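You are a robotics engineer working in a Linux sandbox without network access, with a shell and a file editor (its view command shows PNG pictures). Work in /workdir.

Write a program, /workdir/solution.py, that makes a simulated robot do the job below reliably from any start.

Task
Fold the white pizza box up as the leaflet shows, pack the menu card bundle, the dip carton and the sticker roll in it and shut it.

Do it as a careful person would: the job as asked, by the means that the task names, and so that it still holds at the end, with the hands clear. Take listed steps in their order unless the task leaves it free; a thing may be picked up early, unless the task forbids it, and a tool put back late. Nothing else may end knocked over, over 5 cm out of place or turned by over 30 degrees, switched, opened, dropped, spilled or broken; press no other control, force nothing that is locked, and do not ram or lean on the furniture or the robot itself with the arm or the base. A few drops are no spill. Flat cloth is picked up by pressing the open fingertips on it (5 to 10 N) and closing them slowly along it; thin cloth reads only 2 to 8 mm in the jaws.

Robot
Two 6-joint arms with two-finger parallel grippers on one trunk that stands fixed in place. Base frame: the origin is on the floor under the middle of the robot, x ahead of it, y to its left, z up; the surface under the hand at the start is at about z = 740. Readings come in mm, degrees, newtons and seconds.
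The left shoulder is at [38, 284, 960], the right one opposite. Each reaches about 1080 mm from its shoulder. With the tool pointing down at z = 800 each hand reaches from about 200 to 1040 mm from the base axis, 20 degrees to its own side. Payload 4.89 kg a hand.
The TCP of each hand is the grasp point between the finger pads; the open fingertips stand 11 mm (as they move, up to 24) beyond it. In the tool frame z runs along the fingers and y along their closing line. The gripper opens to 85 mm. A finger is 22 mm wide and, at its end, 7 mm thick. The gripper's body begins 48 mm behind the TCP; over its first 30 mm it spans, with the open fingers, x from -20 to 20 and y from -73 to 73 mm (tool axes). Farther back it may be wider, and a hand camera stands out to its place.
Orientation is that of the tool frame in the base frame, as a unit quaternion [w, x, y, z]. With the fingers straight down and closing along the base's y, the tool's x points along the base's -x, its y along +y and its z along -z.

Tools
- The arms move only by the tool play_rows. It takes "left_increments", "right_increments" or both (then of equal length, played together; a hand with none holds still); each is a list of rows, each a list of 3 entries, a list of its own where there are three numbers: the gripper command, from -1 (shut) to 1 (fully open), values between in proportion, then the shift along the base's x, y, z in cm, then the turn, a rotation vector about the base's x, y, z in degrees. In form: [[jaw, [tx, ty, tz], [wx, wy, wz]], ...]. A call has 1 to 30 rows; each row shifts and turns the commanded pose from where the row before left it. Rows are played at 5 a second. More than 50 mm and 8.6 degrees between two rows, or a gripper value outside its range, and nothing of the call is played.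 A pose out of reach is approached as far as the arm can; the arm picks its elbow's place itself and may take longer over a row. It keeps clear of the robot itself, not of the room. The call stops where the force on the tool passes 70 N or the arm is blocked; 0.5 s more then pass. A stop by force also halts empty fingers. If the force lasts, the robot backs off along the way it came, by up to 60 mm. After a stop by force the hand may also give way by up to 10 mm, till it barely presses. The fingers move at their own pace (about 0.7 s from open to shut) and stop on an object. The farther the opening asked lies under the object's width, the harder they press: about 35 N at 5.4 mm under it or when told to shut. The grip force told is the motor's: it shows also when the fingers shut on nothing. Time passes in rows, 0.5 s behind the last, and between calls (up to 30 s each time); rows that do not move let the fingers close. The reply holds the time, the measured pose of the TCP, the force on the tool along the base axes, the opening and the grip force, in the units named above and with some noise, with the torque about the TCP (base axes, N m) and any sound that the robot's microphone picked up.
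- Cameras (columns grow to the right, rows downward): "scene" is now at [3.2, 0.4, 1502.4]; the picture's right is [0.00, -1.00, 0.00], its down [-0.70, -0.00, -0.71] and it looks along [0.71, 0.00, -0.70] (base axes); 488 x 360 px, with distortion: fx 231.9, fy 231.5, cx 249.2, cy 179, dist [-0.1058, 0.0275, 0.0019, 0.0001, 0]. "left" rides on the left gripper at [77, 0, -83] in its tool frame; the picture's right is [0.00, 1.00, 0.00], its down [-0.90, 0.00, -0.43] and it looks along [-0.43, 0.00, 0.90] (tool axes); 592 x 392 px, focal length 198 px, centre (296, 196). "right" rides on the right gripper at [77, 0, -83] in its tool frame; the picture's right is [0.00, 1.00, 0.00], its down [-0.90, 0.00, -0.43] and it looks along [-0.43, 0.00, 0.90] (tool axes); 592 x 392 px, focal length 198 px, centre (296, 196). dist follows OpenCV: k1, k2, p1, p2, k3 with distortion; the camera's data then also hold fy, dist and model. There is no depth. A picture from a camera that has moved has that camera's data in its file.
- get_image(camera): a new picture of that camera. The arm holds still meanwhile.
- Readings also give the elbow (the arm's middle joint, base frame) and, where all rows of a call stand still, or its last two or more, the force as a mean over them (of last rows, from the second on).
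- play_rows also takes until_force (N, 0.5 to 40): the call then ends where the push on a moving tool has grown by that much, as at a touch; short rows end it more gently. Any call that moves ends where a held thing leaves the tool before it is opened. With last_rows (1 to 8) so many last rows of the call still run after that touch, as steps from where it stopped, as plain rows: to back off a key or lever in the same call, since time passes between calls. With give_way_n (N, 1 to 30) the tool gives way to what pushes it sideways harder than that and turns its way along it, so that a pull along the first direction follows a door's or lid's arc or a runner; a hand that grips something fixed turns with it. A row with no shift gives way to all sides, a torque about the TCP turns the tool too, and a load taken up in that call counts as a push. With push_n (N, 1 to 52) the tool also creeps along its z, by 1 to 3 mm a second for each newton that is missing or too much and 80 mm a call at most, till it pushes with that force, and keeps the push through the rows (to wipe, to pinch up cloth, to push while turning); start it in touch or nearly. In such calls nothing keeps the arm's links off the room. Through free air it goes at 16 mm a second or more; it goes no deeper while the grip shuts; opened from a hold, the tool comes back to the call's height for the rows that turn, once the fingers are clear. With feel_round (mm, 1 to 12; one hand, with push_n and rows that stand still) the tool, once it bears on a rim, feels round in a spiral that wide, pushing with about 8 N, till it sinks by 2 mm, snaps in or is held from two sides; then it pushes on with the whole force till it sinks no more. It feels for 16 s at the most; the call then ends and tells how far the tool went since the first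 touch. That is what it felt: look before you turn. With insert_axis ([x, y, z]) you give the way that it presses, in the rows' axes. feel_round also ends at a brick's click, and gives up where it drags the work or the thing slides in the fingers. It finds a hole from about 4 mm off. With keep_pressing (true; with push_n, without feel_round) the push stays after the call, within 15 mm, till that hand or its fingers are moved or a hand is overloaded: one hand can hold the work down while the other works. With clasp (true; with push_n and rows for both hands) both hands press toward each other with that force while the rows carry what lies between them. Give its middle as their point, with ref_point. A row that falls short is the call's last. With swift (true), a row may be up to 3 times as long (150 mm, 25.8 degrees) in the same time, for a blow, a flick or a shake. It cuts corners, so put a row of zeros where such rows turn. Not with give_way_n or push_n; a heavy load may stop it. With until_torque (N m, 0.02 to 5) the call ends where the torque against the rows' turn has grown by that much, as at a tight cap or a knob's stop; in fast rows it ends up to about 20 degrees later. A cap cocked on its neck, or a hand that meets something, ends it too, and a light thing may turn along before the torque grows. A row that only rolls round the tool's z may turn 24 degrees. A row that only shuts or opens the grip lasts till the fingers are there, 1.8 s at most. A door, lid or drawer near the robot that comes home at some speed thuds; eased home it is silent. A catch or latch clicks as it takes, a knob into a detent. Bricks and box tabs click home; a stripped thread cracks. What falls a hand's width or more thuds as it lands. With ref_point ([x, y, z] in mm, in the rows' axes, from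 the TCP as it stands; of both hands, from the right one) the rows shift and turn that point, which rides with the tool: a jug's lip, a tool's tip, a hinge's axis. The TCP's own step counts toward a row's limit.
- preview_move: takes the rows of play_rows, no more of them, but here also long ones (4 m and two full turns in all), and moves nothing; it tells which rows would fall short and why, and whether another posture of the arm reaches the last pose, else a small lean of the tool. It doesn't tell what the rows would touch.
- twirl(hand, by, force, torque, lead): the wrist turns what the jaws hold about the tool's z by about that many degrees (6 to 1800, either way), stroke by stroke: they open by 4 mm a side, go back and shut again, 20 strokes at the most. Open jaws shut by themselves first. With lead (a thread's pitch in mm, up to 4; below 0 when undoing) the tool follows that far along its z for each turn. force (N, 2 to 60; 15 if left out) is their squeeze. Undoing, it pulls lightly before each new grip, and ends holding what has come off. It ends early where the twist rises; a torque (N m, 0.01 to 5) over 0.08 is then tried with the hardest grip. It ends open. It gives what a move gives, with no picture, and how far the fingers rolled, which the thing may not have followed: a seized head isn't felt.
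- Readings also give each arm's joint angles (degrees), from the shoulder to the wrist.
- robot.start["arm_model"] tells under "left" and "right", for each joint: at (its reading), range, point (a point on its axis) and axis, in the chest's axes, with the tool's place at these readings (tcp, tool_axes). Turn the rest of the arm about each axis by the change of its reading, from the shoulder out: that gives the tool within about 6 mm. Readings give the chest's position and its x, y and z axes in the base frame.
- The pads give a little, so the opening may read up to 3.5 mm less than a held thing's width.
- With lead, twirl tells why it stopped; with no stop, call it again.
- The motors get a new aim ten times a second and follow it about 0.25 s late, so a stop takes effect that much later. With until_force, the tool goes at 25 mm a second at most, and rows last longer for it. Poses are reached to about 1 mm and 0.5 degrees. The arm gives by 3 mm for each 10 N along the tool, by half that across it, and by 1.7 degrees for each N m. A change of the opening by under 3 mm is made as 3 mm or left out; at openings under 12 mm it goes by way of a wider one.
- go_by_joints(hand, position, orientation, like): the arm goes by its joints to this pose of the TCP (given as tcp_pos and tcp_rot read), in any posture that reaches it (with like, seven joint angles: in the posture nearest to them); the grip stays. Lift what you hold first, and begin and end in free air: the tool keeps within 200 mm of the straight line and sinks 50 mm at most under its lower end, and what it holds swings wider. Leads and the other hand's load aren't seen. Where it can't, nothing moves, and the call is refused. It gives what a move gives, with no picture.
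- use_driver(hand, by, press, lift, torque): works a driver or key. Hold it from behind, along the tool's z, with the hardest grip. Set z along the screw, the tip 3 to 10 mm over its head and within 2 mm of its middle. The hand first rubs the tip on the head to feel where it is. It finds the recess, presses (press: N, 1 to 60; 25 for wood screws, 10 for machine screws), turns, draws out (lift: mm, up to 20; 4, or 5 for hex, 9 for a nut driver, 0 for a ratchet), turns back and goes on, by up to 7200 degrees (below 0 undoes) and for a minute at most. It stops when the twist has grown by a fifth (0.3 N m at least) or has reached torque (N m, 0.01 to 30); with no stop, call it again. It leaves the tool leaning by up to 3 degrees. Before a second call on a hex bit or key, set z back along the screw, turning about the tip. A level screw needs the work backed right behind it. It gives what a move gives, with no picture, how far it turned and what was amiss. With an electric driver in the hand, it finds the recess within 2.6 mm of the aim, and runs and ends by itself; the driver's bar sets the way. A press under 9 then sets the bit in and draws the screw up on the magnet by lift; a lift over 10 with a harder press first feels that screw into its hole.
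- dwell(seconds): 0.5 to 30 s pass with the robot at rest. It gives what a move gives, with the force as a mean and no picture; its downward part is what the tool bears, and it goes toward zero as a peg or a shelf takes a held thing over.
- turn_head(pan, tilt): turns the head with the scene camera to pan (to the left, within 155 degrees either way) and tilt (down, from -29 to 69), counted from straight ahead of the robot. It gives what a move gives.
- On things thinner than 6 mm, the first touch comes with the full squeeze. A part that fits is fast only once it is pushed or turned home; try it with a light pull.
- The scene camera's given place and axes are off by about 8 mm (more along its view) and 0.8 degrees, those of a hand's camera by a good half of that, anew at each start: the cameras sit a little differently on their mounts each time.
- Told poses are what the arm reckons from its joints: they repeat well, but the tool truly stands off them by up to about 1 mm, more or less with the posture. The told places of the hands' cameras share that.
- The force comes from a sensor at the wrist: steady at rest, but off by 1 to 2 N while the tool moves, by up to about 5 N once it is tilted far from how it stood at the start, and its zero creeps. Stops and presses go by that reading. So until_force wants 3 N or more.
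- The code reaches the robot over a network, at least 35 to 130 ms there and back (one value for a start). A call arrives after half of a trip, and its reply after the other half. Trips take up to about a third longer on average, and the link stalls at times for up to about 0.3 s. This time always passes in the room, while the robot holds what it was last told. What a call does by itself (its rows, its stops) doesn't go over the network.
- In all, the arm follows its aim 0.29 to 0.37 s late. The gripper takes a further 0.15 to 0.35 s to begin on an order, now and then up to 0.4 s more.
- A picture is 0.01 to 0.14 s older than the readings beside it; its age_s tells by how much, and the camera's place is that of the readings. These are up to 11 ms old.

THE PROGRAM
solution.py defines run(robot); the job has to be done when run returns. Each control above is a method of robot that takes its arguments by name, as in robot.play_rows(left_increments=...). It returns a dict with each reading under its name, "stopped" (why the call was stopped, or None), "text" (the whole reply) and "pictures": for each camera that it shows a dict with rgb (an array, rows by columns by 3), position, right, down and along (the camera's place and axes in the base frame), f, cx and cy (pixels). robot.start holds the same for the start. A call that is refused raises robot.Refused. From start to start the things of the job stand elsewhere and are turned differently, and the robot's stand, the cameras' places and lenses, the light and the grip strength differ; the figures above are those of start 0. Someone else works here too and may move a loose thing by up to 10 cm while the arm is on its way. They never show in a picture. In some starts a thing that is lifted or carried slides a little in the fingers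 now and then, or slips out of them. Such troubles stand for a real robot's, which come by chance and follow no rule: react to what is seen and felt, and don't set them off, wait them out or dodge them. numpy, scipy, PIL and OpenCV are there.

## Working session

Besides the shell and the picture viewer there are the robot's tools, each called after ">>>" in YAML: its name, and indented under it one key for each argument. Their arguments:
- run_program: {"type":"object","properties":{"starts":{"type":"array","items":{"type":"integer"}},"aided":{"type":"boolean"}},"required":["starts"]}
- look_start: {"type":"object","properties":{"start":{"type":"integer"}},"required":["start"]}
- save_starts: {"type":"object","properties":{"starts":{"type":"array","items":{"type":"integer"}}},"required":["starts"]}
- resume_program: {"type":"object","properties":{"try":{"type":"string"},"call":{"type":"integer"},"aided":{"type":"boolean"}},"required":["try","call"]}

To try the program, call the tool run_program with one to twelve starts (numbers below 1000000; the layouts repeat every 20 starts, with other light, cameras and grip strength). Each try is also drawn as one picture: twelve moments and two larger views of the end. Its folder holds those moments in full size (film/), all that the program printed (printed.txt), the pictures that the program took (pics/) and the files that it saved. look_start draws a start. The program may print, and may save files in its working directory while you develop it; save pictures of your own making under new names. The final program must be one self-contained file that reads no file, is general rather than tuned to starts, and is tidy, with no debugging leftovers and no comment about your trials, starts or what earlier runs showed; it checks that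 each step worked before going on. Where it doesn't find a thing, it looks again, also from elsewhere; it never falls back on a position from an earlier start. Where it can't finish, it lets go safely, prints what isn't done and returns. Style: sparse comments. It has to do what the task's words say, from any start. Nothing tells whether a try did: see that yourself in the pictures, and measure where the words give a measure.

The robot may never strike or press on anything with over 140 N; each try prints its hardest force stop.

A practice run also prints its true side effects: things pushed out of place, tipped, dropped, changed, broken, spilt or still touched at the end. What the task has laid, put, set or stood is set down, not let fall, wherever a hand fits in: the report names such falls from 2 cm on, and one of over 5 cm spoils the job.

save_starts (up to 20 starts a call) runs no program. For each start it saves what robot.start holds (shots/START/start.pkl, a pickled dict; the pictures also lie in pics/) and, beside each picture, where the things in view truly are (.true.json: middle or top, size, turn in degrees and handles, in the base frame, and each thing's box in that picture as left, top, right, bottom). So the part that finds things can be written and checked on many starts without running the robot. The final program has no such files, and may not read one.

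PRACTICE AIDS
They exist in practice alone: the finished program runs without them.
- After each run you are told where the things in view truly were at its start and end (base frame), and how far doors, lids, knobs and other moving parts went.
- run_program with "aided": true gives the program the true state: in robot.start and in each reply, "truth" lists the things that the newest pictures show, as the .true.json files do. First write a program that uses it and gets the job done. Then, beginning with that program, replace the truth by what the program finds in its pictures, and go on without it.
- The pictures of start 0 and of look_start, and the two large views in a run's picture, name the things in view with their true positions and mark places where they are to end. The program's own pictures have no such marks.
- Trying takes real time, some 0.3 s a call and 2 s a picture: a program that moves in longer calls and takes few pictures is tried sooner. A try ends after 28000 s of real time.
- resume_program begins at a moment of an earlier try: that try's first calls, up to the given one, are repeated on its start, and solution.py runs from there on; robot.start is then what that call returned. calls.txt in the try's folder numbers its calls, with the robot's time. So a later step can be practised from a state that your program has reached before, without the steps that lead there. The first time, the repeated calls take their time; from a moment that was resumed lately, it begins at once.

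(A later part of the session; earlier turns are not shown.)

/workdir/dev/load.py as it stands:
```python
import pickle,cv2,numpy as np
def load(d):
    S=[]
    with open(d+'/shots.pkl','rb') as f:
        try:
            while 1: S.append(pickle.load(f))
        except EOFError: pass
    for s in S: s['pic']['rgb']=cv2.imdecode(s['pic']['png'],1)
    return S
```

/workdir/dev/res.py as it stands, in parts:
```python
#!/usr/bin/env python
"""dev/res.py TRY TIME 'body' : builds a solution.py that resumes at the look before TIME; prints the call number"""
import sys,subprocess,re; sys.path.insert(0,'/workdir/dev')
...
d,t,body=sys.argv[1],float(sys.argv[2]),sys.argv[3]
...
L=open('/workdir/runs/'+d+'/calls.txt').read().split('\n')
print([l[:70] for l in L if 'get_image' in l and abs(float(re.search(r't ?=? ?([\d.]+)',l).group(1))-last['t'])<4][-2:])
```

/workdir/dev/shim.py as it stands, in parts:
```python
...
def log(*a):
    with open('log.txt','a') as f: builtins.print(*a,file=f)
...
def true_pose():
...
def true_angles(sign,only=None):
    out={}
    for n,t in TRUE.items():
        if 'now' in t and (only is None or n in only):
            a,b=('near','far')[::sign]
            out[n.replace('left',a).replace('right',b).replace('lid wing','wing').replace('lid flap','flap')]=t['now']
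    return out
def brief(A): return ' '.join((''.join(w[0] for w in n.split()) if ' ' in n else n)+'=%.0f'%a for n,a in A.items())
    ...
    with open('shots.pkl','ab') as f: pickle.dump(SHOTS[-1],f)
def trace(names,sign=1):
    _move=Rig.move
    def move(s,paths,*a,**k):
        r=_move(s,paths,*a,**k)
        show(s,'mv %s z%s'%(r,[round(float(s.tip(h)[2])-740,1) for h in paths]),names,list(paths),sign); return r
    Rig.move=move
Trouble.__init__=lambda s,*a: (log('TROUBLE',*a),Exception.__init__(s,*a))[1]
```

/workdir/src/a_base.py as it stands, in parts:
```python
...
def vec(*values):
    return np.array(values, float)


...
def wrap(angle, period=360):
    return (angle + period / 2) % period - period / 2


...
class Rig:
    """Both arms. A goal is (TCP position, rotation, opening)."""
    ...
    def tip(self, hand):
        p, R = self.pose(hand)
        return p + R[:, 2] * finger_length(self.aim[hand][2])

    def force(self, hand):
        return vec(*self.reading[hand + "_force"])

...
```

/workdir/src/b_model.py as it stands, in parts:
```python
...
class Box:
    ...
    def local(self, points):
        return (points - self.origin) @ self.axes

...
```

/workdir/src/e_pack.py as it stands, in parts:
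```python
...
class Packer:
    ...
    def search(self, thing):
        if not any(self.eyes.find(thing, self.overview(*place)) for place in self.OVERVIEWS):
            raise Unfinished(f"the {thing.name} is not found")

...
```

View /workdir/tmp/m.png

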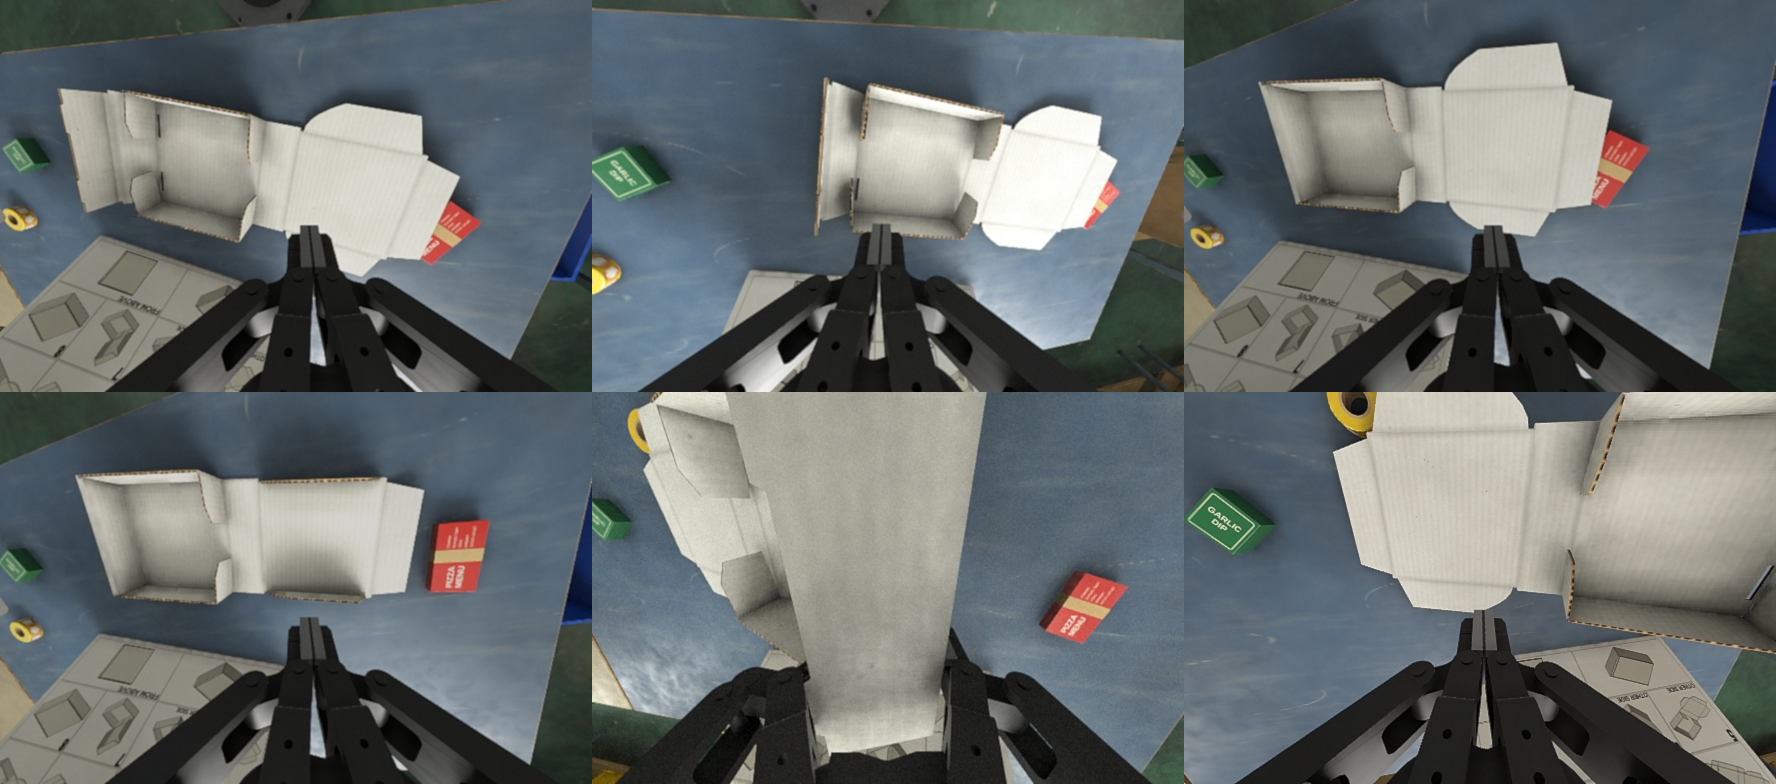

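```bash
cd /workdir && python - <<'E'
s=open('dev/res.py').read()
s=s.replace("re.search(r't ?=? ?([\\d.]+)',l).group(1)","l.split()[1]").replace("<4][-2:]","<1][-2:]")
open('dev/res.py','w').write(s)
s=open('dev/shim.py').read()
i=s.index('def trace('); j=s.index('Trouble.__init__')
s=s[:i]+'''def trace(names,box):
    _move=Rig.move
    def move(s,paths,*a,**k):
        r=_move(s,paths,*a,**k); A=true_angles(box.sign); tp=true_pose()
        log('t%.0f'%s.reading['t'],*['%s %s F%s w%.0f'%(h[0],box.local(s.tip(h)).round().astype(int),(s.force(h)@box.axes).round().astype(int),s.reading[h+'_width']) for h in paths],brief({n:A[n] for n in names if n in A}),'box',box.local(vec(*tp[:2],0))[:2].round().astype(int),'%.0f'%wrap(tp[2]-box.yaw)); return r
    Rig.move=move
'''+s[j:]
open('dev/shim.py','w').write(s)
E
dev/res.py 048_start6 208 'trace(CHAIN,box); globals().update(TRIES=1); F.front()'
```

```text
1186 solution.py
['109 208.6 s get_image', '110 208.8 s get_image']
```

>>> resume_program:
  try: "048_start6"
  call: 110
  aided: true

```text
start 6: the program ran to its end; ended at 318 s after 55 calls; force stops 0; side effects: pizza front is still touched; pizza roll is still touched; pizza left front ear is still touched; pizza inner is still touched; picture: runs/049_start6/film.png
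truly, at the start (base frame, mm): white pizza box middle [673.0, -14.0, 741.0], turned -161.0 degrees; menu card bundle middle [745.0, 375.0, 749.0], turned 165.0 degrees; white pizza box inside top [673.0, -16.0, 743.0], turned -161.0 degrees; dip carton middle [649.0, -398.0, 752.0], turned 41.0 degrees; sticker roll middle [528.0, -243.0, 751.0], turned 63.0 degrees; white pizza box inner wall middle [616.0, 154.0, 741.0], turned to -0.0 degrees (shut 90.0, open 0.0); white pizza box wall top middle [625.0, 126.0, 741.0], turned to -0.0 degrees (shut 90.0, open 0.0); white pizza box right front ear middle [528.0, 61.0, 741.0], turned to -0.0 degrees (shut 90.0, open 0.0); white pizza box front wall middle [635.0, 98.0, 741.0], turned to -0.0 degrees (shut 90.0, open 0.0); white pizza box right lid wing middle [650.0, -270.0, 741.0], turned to 0.0 degrees (shut 90.0, open 0.0); white pizza box right back ear middle [603.0, -162.0, 741.0], turned to 0.0 degrees (shut 90.0, open 0.0); white pizza box left front ear middle [742.0, 133.0, 741.0], turned to -0.0 degrees (shut 90.0, open 0.0); white pizza box right side middle [565.0, -50.0, 741.0], turned to 0.0 degrees (shut 90.0, open 0.0); white pizza box lid middle [747.0, -234.0, 741.0], turned to 0.0 degrees (shut 90.0, open 0.0); white pizza box lid flap middle [781.0, -336.0, 741.0], turned to 0.0 degrees (shut 90.0, open 0.0); white pizza box back wall middle [710.0, -126.0, 741.0], turned to -0.0 degrees (shut 90.0, open 0.0)
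truly, at the end (base frame, mm): white pizza box middle [513.0, 83.0, 1002.0], turned 176.0 degrees; menu card bundle middle [745.0, 375.0, 749.0], turned 165.0 degrees; white pizza box inside top [513.0, 81.0, 1002.0], turned 176.0 degrees; dip carton middle [649.0, -398.0, 752.0], turned 41.0 degrees; sticker roll middle [518.0, -240.0, 751.0], turned 62.0 degrees; white pizza box left front ear middle [584.0, 139.0, 1071.0], turned to 81.4 degrees (shut 90.0, open 0.0); white pizza box inner wall middle [529.0, 145.0, 1120.0], turned to 81.6 degrees (shut 90.0, open 0.0); white pizza box wall top middle [530.0, 169.0, 1109.0], turned to -0.3 degrees (shut 90.0, open 0.0); white pizza box front wall middle [526.0, 163.0, 1079.0], turned to 44.6 degrees (shut 90.0, open 0.0); white pizza box right front ear middle [467.0, 145.0, 1081.0], turned to 87.0 degrees (shut 90.0, open 0.0); white pizza box left side middle [602.0, 63.0, 1014.0], turned to 84.6 degrees (shut 90.0, open 0.0); white pizza box right side middle [427.0, 74.0, 1033.0], turned to 87.9 degrees (shut 90.0, open 0.0); white pizza box left back ear middle [563.0, -12.0, 968.0], turned to 83.9 degrees (shut 90.0, open 0.0); white pizza box right back ear middle [446.0, -3.0, 979.0], turned to 85.2 degrees (shut 90.0, open 0.0); white pizza box back wall middle [499.0, -13.0, 935.0], turned to -1.5 degrees (shut 90.0, open 0.0); white pizza box lid middle [486.0, -103.0, 868.0], turned to -0.5 degrees (shut 90.0, open 0.0)
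truly, parts that move: white pizza box inner wall turns from 90 (shut) to 0 (open) degrees: -0 at the start, -0 to 108.4 on the way, 81.6 at the end; white pizza box wall top turns from 90 (shut) to 0 (open) degrees: -0 at the start, -1.2 to 10.4 on the way, -0.3 at the end; white pizza box right front ear turns from 90 (shut) to 0 (open) degrees: -0 at the start, -46.1 to 156.4 on the way, 87 at the end; white pizza box front wall turns from 90 (shut) to 0 (open) degrees: -0 at the start, -0 to 83.2 on the way, 44.6 at the end; white pizza box right lid wing turns from 90 (shut) to 0 (open) degrees: 0 at the start, 0 to 0.3 on the way, 0.3 at the end; white pizza box right back ear turns from 90 (shut) to 0 (open) degrees: 0 at the start, -46 to 153.7 on the way, 85.2 at the end; white pizza box left front ear turns from 90 (shut) to 0 (open) degrees: -0 at the start, -33.5 to 151.3 on the way, 81.4 at the end; white pizza box right side turns from 90 (shut) to 0 (open) degrees: 0 at the start, 0 to 151.3 on the way, 87.9 at the end
```

```bash
cd /workdir && dev/last 1 | head -40
```

```text
== /workdir/runs/049_start6
look#0 t208 q0.96 [ 663. 103. -179.] [-0.3 -0.8 -0.1]
t211 l [ 34 -91 191] F[1 1 0] w0 fw=0 wt=1 iw=0 box [ 0 -1] 0
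t213 r [ 0 50 69] F[-1 1 0] w0 fw=0 wt=1 iw=0 box [ 0 -1] 0
t215 r [ 0 50 23] F[-1 1 1] w0 fw=0 wt=1 iw=0 box [ 0 -1] 0
t217 r [ 0 50 4] F[0 1 2] w0 fw=0 wt=1 iw=0 box [ 0 -1] -0
t219 r [ 0 50 2] F[-5 -2 46] w0 fw=0 wt=1 iw=0 box [ 0 -1] -0
t224 l [ -1 -220 67] F[0 0 0] w0 fw=0 wt=1 iw=0 box [1 0] -0
t227 l [ -1 -220 11] F[0 0 0] w0 fw=0 wt=1 iw=0 box [1 0] -0
t228 l [ 0 -221 0] F[-1 0 1] w0 fw=0 wt=1 iw=0 box [1 0] -0
t230 l [ 1 -210 0] F[ 0 -25 4] w0 fw=-0 wt=0 iw=0 box [1 3] 0
t231 l [ 1 -210 0] F[ -1 -28 5] w0 fw=-0 wt=0 iw=0 box [1 3] 0
t233 l [ 1 -186 43] F[ -1 -12 12] w0 fw=-0 wt=9 iw=48 box [1 4] 0
t234 l [ 0 -211 32] F[0 1 0] w0 fw=0 wt=-0 iw=20 box [1 4] 0
t238 l [ 0 -171 90] F[0 0 0] w0 fw=32 wt=1 iw=33 box [1 4] 0
t243 l [ 45 -180 74] F[1 1 0] w50 fw=32 wt=1 iw=33 box [1 3] 0
t245 l [ 45 -181 45] F[ 0 -2 3] w51 fw=8 wt=7 iw=60 box [1 3] 0
t246 l [ 45 -145 54] F[1 1 0] w50 fw=22 wt=0 iw=33 box [1 3] 0
t248 l [ 46 -115 58] F[ 1 -1 0] w51 fw=40 wt=1 iw=34 box [1 3] 0
t249 l [ 45 -95 60] F[ 1 -1 0] w51 fw=59 wt=1 iw=33 box [1 3] 0
t251 l [ 45 -76 61] F[ 1 -1 0] w60 fw=74 wt=-1 iw=25 box [1 3] 0
t252 l [ 46 -74 57] F[-1 -3 1] w48 fw=82 wt=-1 iw=34 box [1 3] 0
t254 l [ 46 -76 52] F[-3 -3 8] w44 fw=83 wt=-0 iw=42 box [1 3] 0
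t256 l [ 46 -78 47] F[-1 -4 14] w43 fw=82 wt=1 iw=51 box [1 3] -0
t257 l [ 46 -79 38] F[-2 -2 14] w46 fw=81 wt=8 iw=59 box [1 3] -0
t264 l [ 46 -87 33] F[ 0 -2 13] w48 fw=72 wt=10 iw=68 box [1 3] -0
t266 l [ 46 -87 23] F[-2 -3 11] w52 fw=69 wt=10 iw=81 box [1 3] -0
t274 l [ 46 -88 14] F[ 1 -2 6] w55 fw=67 wt=9 iw=93 box [1 3] -0
t281 l [ 46 -88 14] F[ 1 -2 6] w55 fw=67 wt=8 iw=94 box [1 3] -0
t282 r [-3 53 18] F[-1 1 0] w0 fw=66 wt=8 iw=96 box [2 4] -0
t284 r [-61 1 86] F[-1 1 -1] w0 fw=65 wt=8 iw=98 box [2 4] -0
t286 r [-51 -86 83] F[-1 1 0] w0 fw=64 wt=8 iw=98 box [2 5] -0
t288 r [-51 -86 69] F[-1 0 0] w0 fw=63 wt=8 iw=99 box [2 7] -0
t289 r [-51 -86 66] F[-1 0 33] w0 fw=62 wt=8 iw=103 box [1 8] -0
t295 l [ 46 -88 10] F[ 0 1 -1] w55 fw=61 wt=8 iw=107 box [2 7] -0
t297 l [ 46 -88 10] F[ 0 1 -2] w55 fw=61 wt=8 iw=107 box [2 7] -0
t300 r [-52 -84 79] F[-1 1 0] w0 fw=61 wt=6 iw=106 box [3 7] -0
t301 r [-61 20 91] F[-1 1 -1] w0 fw=61 wt=6 iw=103 box [2 9] -0
t302 r [-61 21 131] F[ 0 1 -1] w0 fw=61 wt=6 iw=103 box [2 9] 0
t304 r [ 35 240 190] F[0 0 0] w0 fw=61 wt=6 iw=103 box [2 9] 0
```

```bash
cd /workdir && ls && wc -l src/*.py && cat dev/build && cat dev/res.py
```

```text
dev
pics
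runs
shots
solution.py
src
start0
tmp
  173 src/a_base.py
  127 src/b_model.py
  243 src/c_eyes.py
  282 src/d_fold.py
  254 src/e_pack.py
 1079 total
#!/bin/bash
# dev/build [extra files]: final parts, then dev logging if any file is given ("-" = logging only)
cd /workdir; cat src/a_base.py src/b_model.py src/c_eyes.py src/d_fold.py src/e_pack.py > solution.py
if [ $# -gt 0 ]; then cat dev/shim.py dev/watch.py >> solution.py; for f in "$@"; do [ "$f" != - ] && cat $f >> solution.py; done; fi
python -c "import ast;ast.parse(open('solution.py').read())"; wc -l solution.py
#!/usr/bin/env python
"""dev/res.py TRY TIME 'body' : builds a solution.py that resumes at the look before TIME; prints the call number"""
import sys,subprocess,re; sys.path.insert(0,'/workdir/dev')
from load import load
d,t,body=sys.argv[1],float(sys.argv[2]),sys.argv[3]
S=load('/workdir/runs/'+d)
M={s['hand']:s['mount'].round(2).tolist() for s in S}
last=[s for s in S if s['t']<=t+1][-1]
T={n:x for n,x in last['truth'].items()}
edge=re.search(r'edge ([\d.]+)',open('/workdir/runs/'+d+'/log.txt').read()).group(1)
open('/workdir/dev/_res.py','w').write(f'''
def run(robot):
    rig=Rig(robot); P=Packer(rig); eyes=P.eyes
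    for h,m in {M}.items(): eyes.mounts[h][:]=m
    TRUE.update({T})
    for h in HANDS: rig.call('get_image',camera=h)
    for h in HANDS: rig.aim[h]=(*rig.pose(h),0)
    box=eyes.box=P.box=Box(*true_pose()); box.angles.update(true_angles(box.sign))
    for t in P.things: t.pose=vec(*TRUE[t.name]['centre'][:2],TRUE[t.name]['yaw']); t.level=box.support(t.pose)
    P.edge={edge}; P.fixed=distances(GRID[...,0]>1200); F=P.folder=Folder(rig,eyes)
    eyes.look(HANDS); sign=box.sign
    try:
        {body}
    except Unfinished: pass
''')
subprocess.run(['dev/build',*sys.argv[4:],'dev/_res.py'],cwd='/workdir')
L=open('/workdir/runs/'+d+'/calls.txt').read().split('\n')
print([l[:70] for l in L if 'get_image' in l and abs(float(l.split()[1])-last['t'])<1][-2:])
```

```bash
cd /workdir && cat src/a_base.py src/b_model.py
```

```text
"""Fold a pizza box from its flat blank, pack three things in it and shut it.

Box frame: origin under the middle of the box's floor, y toward the lid, x away
from the robot, z up. Lengths are in mm, angles in degrees, forces in newtons.
"""
import re

import cv2
import numpy as np
from scipy.optimize import least_squares
from scipy.spatial.transform import Rotation

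HANDS = ("left", "right")
X, Y, Z = UPRIGHT = np.eye(3)
ZERO = np.zeros(3)
DOWN = np.diag([-1.0, 1.0, -1.0])
ARM_AXIS = {"left": np.array([60.0, 420.0]), "right": np.array([60.0, -420.0])}
TABLE = 740.0
TRIES = 4


class Trouble(Exception):
    """A move went wrong; the step can be tried again."""


class Unfinished(Exception):
    """The job cannot go on."""


def other(hand):
    return HANDS[1 - HANDS.index(hand)]


def vec(*values):
    return np.array(values, float)


def sind(angle):
    return np.sin(np.radians(angle))


def cosd(angle):
    return np.cos(np.radians(angle))


def heading(direction):
    return np.degrees(np.arctan2(direction[1], direction[0]))


def wrap(angle, period=360):
    return (angle + period / 2) % period - period / 2


def rot(axis, angle=1.0):
    return cv2.Rodrigues(np.radians(np.asarray(axis, float) * angle))[0]


def rotvec(matrix):
    return Rotation.from_matrix(matrix).as_rotvec(degrees=True)


def lean(toward_x, toward_y):
    return rot(vec(-toward_y, toward_x, 0))


def finger_length(opening):
    """How far the fingertips stand beyond the TCP."""
    return float(np.interp(opening, [0, 21, 43, 64, 85], [24.5, 24.6, 22.8, 18.6, 11.5]))


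class Rig:
    """Both arms. A goal is (TCP position, rotation, opening)."""

    def __init__(self, robot):
        self.robot = robot
        self.reading = robot.start
        self.aim = {h: (*self.pose(h), min(85.0, robot.start[h + "_width"])) for h in HANDS}
        self.clicks = 0

    def call(self, control, **arguments):
        reply = getattr(self.robot, control)(**arguments)
        if "left_tcp_pos" in reply:
            self.reading = reply
        for sounds in re.findall(r"heard:(.*)", reply["text"]):
            self.clicks += sounds.count("click")
        return reply

    def pose(self, hand):
        w, *xyz = self.reading[hand + "_tcp_rot"]
        return vec(*self.reading[hand + "_tcp_pos"]), Rotation.from_quat([*xyz, w]).as_matrix()

    def tip(self, hand):
        p, R = self.pose(hand)
        return p + R[:, 2] * finger_length(self.aim[hand][2])

    def force(self, hand):
        return vec(*self.reading[hand + "_force"])

    def shifted(self, hand, shift=ZERO, opening=None):
        p, R, w = self.aim[hand]
        return p + shift, R, w if opening is None else opening

    def wait(self, seconds):
        self.call("dwell", seconds=seconds)

    def _cut(self, hand, path, step):
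        (p0, R0, _), goals = self.aim[hand], []
        for p, R, w in path:
            turn = rotvec(R @ R0.T)
            n = int(np.ceil(max(1, np.linalg.norm(p - p0) / step, np.linalg.norm(turn) / 8.4)))
            goals += [(p0 + (p - p0) * k / n, rot(turn, k / n) @ R0, w) for k in range(1, n + 1)]
            p0, R0 = p, R
        return goals

    def _rows(self, hand, goals):
        rows = []
        for goal in goals:
            (p0, R0, _), (p, R, w) = self.aim[hand], goal
            rows.append([w / 42.5 - 1, ((p - p0) / 10).tolist(), rotvec(R @ R0.T).tolist()])
            self.aim[hand] = goal
        return rows

    def move(self, paths, step=45, carrying=False, **options):
        """Play a list of goals for each hand; True if a touch ended the move."""
        todo = {h: self._cut(h, path, step) for h, path in paths.items()}
        n = max(map(len, todo.values()))
        todo = {h: goals + goals[-1:] * (n - len(goals)) for h, goals in todo.items()}
        for first in range(0, n, 30):
            rows = {h + "_increments": self._rows(h, goals[first:first + 30]) for h, goals in todo.items()}
            stopped = self.call("play_rows", **rows, **options)["stopped"]
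            if not stopped:
                continue
            self.reckon(todo)
            if "held thing" in stopped and not carrying:
                row = first + int(re.search(r"row (\d+)", stopped).group(1))
                return self.move({h: goals[max(row - 2, 0):] for h, goals in todo.items()}, step, **options)
            if "until_force" in options and "held thing" not in stopped:
                return True
            raise Trouble(stopped)
        return False

    def reckon(self, hands):
        """A stop or a press leaves the aim off the true pose, so take that anew."""
        for h in hands:
            self.aim[h] = (*self.pose(h), self.aim[h][2])

    def lift(self, hands, height):
        self.move({h: [self.shifted(h, height * Z)] for h in hands})
        self.reckon(hands)

    def grip(self, hand, opening):
        self.move({hand: [self.shifted(hand, opening=opening)] * 5})

    def travel(self, goals, height, careful=0, **options):
        """Up to that height of the TCP, across and down, by feel from the careful height on."""
        paths = {}
        for hand, (p, R, w) in goals.items():
            p0, R0, w0 = self.aim[hand]
            roll0, roll = heading(-R0[:, 0]), heading(-R[:, 0])
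            tilt0, tilt = rotvec(R0 @ DOWN @ rot(Z, -roll0)), rotvec(R @ DOWN @ rot(Z, -roll))
            start, end = vec(*p0[:2], max(height, p0[2])), vec(*p[:2], max(height, p[2]))
            n = int(np.ceil(max(1, np.linalg.norm(end - start) / 45,
                                (abs(roll - roll0) + np.linalg.norm(tilt - tilt0)) / 8.4)))
            across = [(start + (end - start) * k,
                       rot(tilt0 + (tilt - tilt0) * k) @ rot(Z, roll0 + (roll - roll0) * k) @ DOWN, w)
                      for k in np.arange(1, n + 1) / n]
            paths[hand] = [(start, R0, w0)] * int(start[2] > p0[2]) + across + [(vec(*p[:2], max(careful, p[2])), R, w)]
        self.move(paths, **options)
        low = {hand: [goal] for hand, goal in goals.items() if goal[0][2] < careful}
        if low and self.move(low, until_force=10, **options):
            raise Trouble("something is in the hand's way")


CARD = 3.0
SIDES = (("near", -1), ("far", 1))
BACK_HINGE = vec(0, 91.5, 1.5)
WALLS = ("near side", "far side")
CHAIN = ("front wall", "wall top", "inner wall")
LID = ("back wall", "lid", "flap")


def make_panels():
    """Each panel's parent and flat outline; an outline begins and ends at the panel's hinge."""
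    def across(*half):
        return list(half) + [(-x, y) for x, y in half[::-1]]

    panels = {
        "floor": (None, across((86.5, -91.5), (86.5, 91.5))),
        "front wall": ("floor", across((86.5, -91.5), (86.5, -144.5))),
        "wall top": ("front wall", across((83.5, -144.5), (83.5, -151.5))),
        "inner wall": ("wall top", across((83.5, -151.5), (82, -203.3))),
        "back wall": ("floor", across((86.5, 91.5), (86.5, 144.5))),
        "lid": ("back wall", across((82, 144.5), (82, 317.7))),
        "flap": ("lid", across((77, 317.7), (66, 361.9))),
    }
    for word, s in SIDES:
        def mirror(*points, end=1):
            return [(s * x, end * y) for x, y in points]

        panels[f"{word} side"] = ("floor", mirror((86.5, -88.2), (140, -88.2), (140, 88.2), (86.5, 88.2)))
        for which, end in (("front", -1), ("back", 1)):
            panels[f"{word} {which} ear"] = (f"{word} side", mirror(
                (88.5, 88.2), (88.5, 148.3), (126, 148.3), (138, 133), (138, 88.2), end=end))
        panels[f"{word} wing"] = ("lid", mirror(
            (82, 149), (94, 154), (106, 165), (117, 180), (127, 201), (127, 294), (82, 310.5)))
    return {name: (parent, np.array([(x, y, CARD / 2) for x, y in outline])) for name, (parent, outline) in panels.items()}


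def make_rim():
    """Points along every panel's outline: panel number, flat place and direction."""
    points = []
    for number, (_, outline) in enumerate(PANELS.values()):
        for a, b in zip(outline, np.roll(outline, -1, axis=0)):
            length = np.linalg.norm(b - a)
            count = int(length / 7)
            points += [(number, a + (b - a) * (k + 1) / (count + 1), (b - a) / length) for k in range(count)]
    return tuple(map(np.array, zip(*points)))


PANELS = make_panels()
RIM = make_rim()


class Box:
    """Where the box lies and how far each crease is folded."""

    def __init__(self, x, y, yaw, table=TABLE):
        self.angles = dict.fromkeys(PANELS, 0.0)
        self.framed = self.known_frames = None
        self.sign = 1 if cosd(yaw) > 0 else -1
        self.put(x, y, yaw, table)

    def put(self, x, y, yaw, table=None):
        self.origin = vec(x, y, self.origin[2] if table is None else table)
        self.yaw = yaw
        self.axes = rot(Z, yaw) @ np.diag([self.sign, 1, 1])

    def pose(self):
        return vec(*self.origin[:2], self.yaw)

    def world(self, points):
        return self.origin + points @ self.axes.T

    def local(self, points):
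        return (points - self.origin) @ self.axes

    def frames(self):
        """Rotations and shifts that take the flat panels to their folded places."""
        if self.framed != self.angles:
            frames = {"floor": (UPRIGHT, ZERO)}
            for name, (parent, outline) in list(PANELS.items())[1:]:
                hinge, side = outline[-1] - outline[0], outline[1] - outline[0]
                turn = self.angles[name] * np.sign(hinge[0] * side[1] - hinge[1] * side[0])
                R, (R0, t0) = rot(hinge / np.linalg.norm(hinge), turn), frames[parent]
                frames[name] = (R0 @ R, t0 + R0 @ (outline[0] - R @ outline[0]))
            self.framed, self.known_frames = dict(self.angles), tuple(map(np.array, zip(*frames.values())))
        return self.known_frames

    def folded(self, panels, flat):
        """Where flat points of a named panel, or of numbered ones, now are in the base frame."""
        R, t = (part[list(PANELS).index(panels) if isinstance(panels, str) else panels] for part in self.frames())
        return self.world((R @ flat[..., None])[..., 0] + t)

    def solids(self):
        return [self.folded(name, np.vstack([outline - Z, outline + Z])) for name, (_, outline) in PANELS.items()]

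    def holds(self, place):
        return (abs(self.local(vec(*place[:2], 0))[:2]) < BACK_HINGE[1]).all()

    def support(self, place):
        return self.origin[2] + CARD * self.holds(place)

    def height(self):
        return np.vstack(self.solids())[:, 2].max() - self.origin[2]


class Thing:
    """A thing to pack. The jaws close across its width, which is its own y."""

    def __init__(self, name, size, hues, saturation, slot, symmetry):
        self.name, self.size, self.hues, self.saturation = name, vec(*size), hues, saturation
        self.slot, self.symmetry = vec(*slot, CARD), symmetry
        self.pose, self.level = None, TABLE

    def solid(self, grow=0):
        if self.symmetry < 90:
            turns = np.arange(0, 360, 22.5)
            corners = np.column_stack([cosd(turns), sind(turns)])
        else:
            corners = vec((1, 1), (1, -1), (-1, -1), (-1, 1))
        points = np.array([(*corner * (self.size[:2] / 2 + grow), z) for z in (0, self.size[2]) for corner in corners])
        return points @ rot(Z, self.pose[2]).T + (*self.pose[:2], self.level)


def make_things():
    return [Thing("menu card bundle", (90, 54, 18), (335, 18), 0.25, (0, 52), 180),
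            Thing("dip carton", (50, 50, 24), (85, 172), 0.18, (-38, -24), 90),
            Thing("sticker roll", (52, 52, 22), (33, 70), 0.36, (38, -24), 15)]
```

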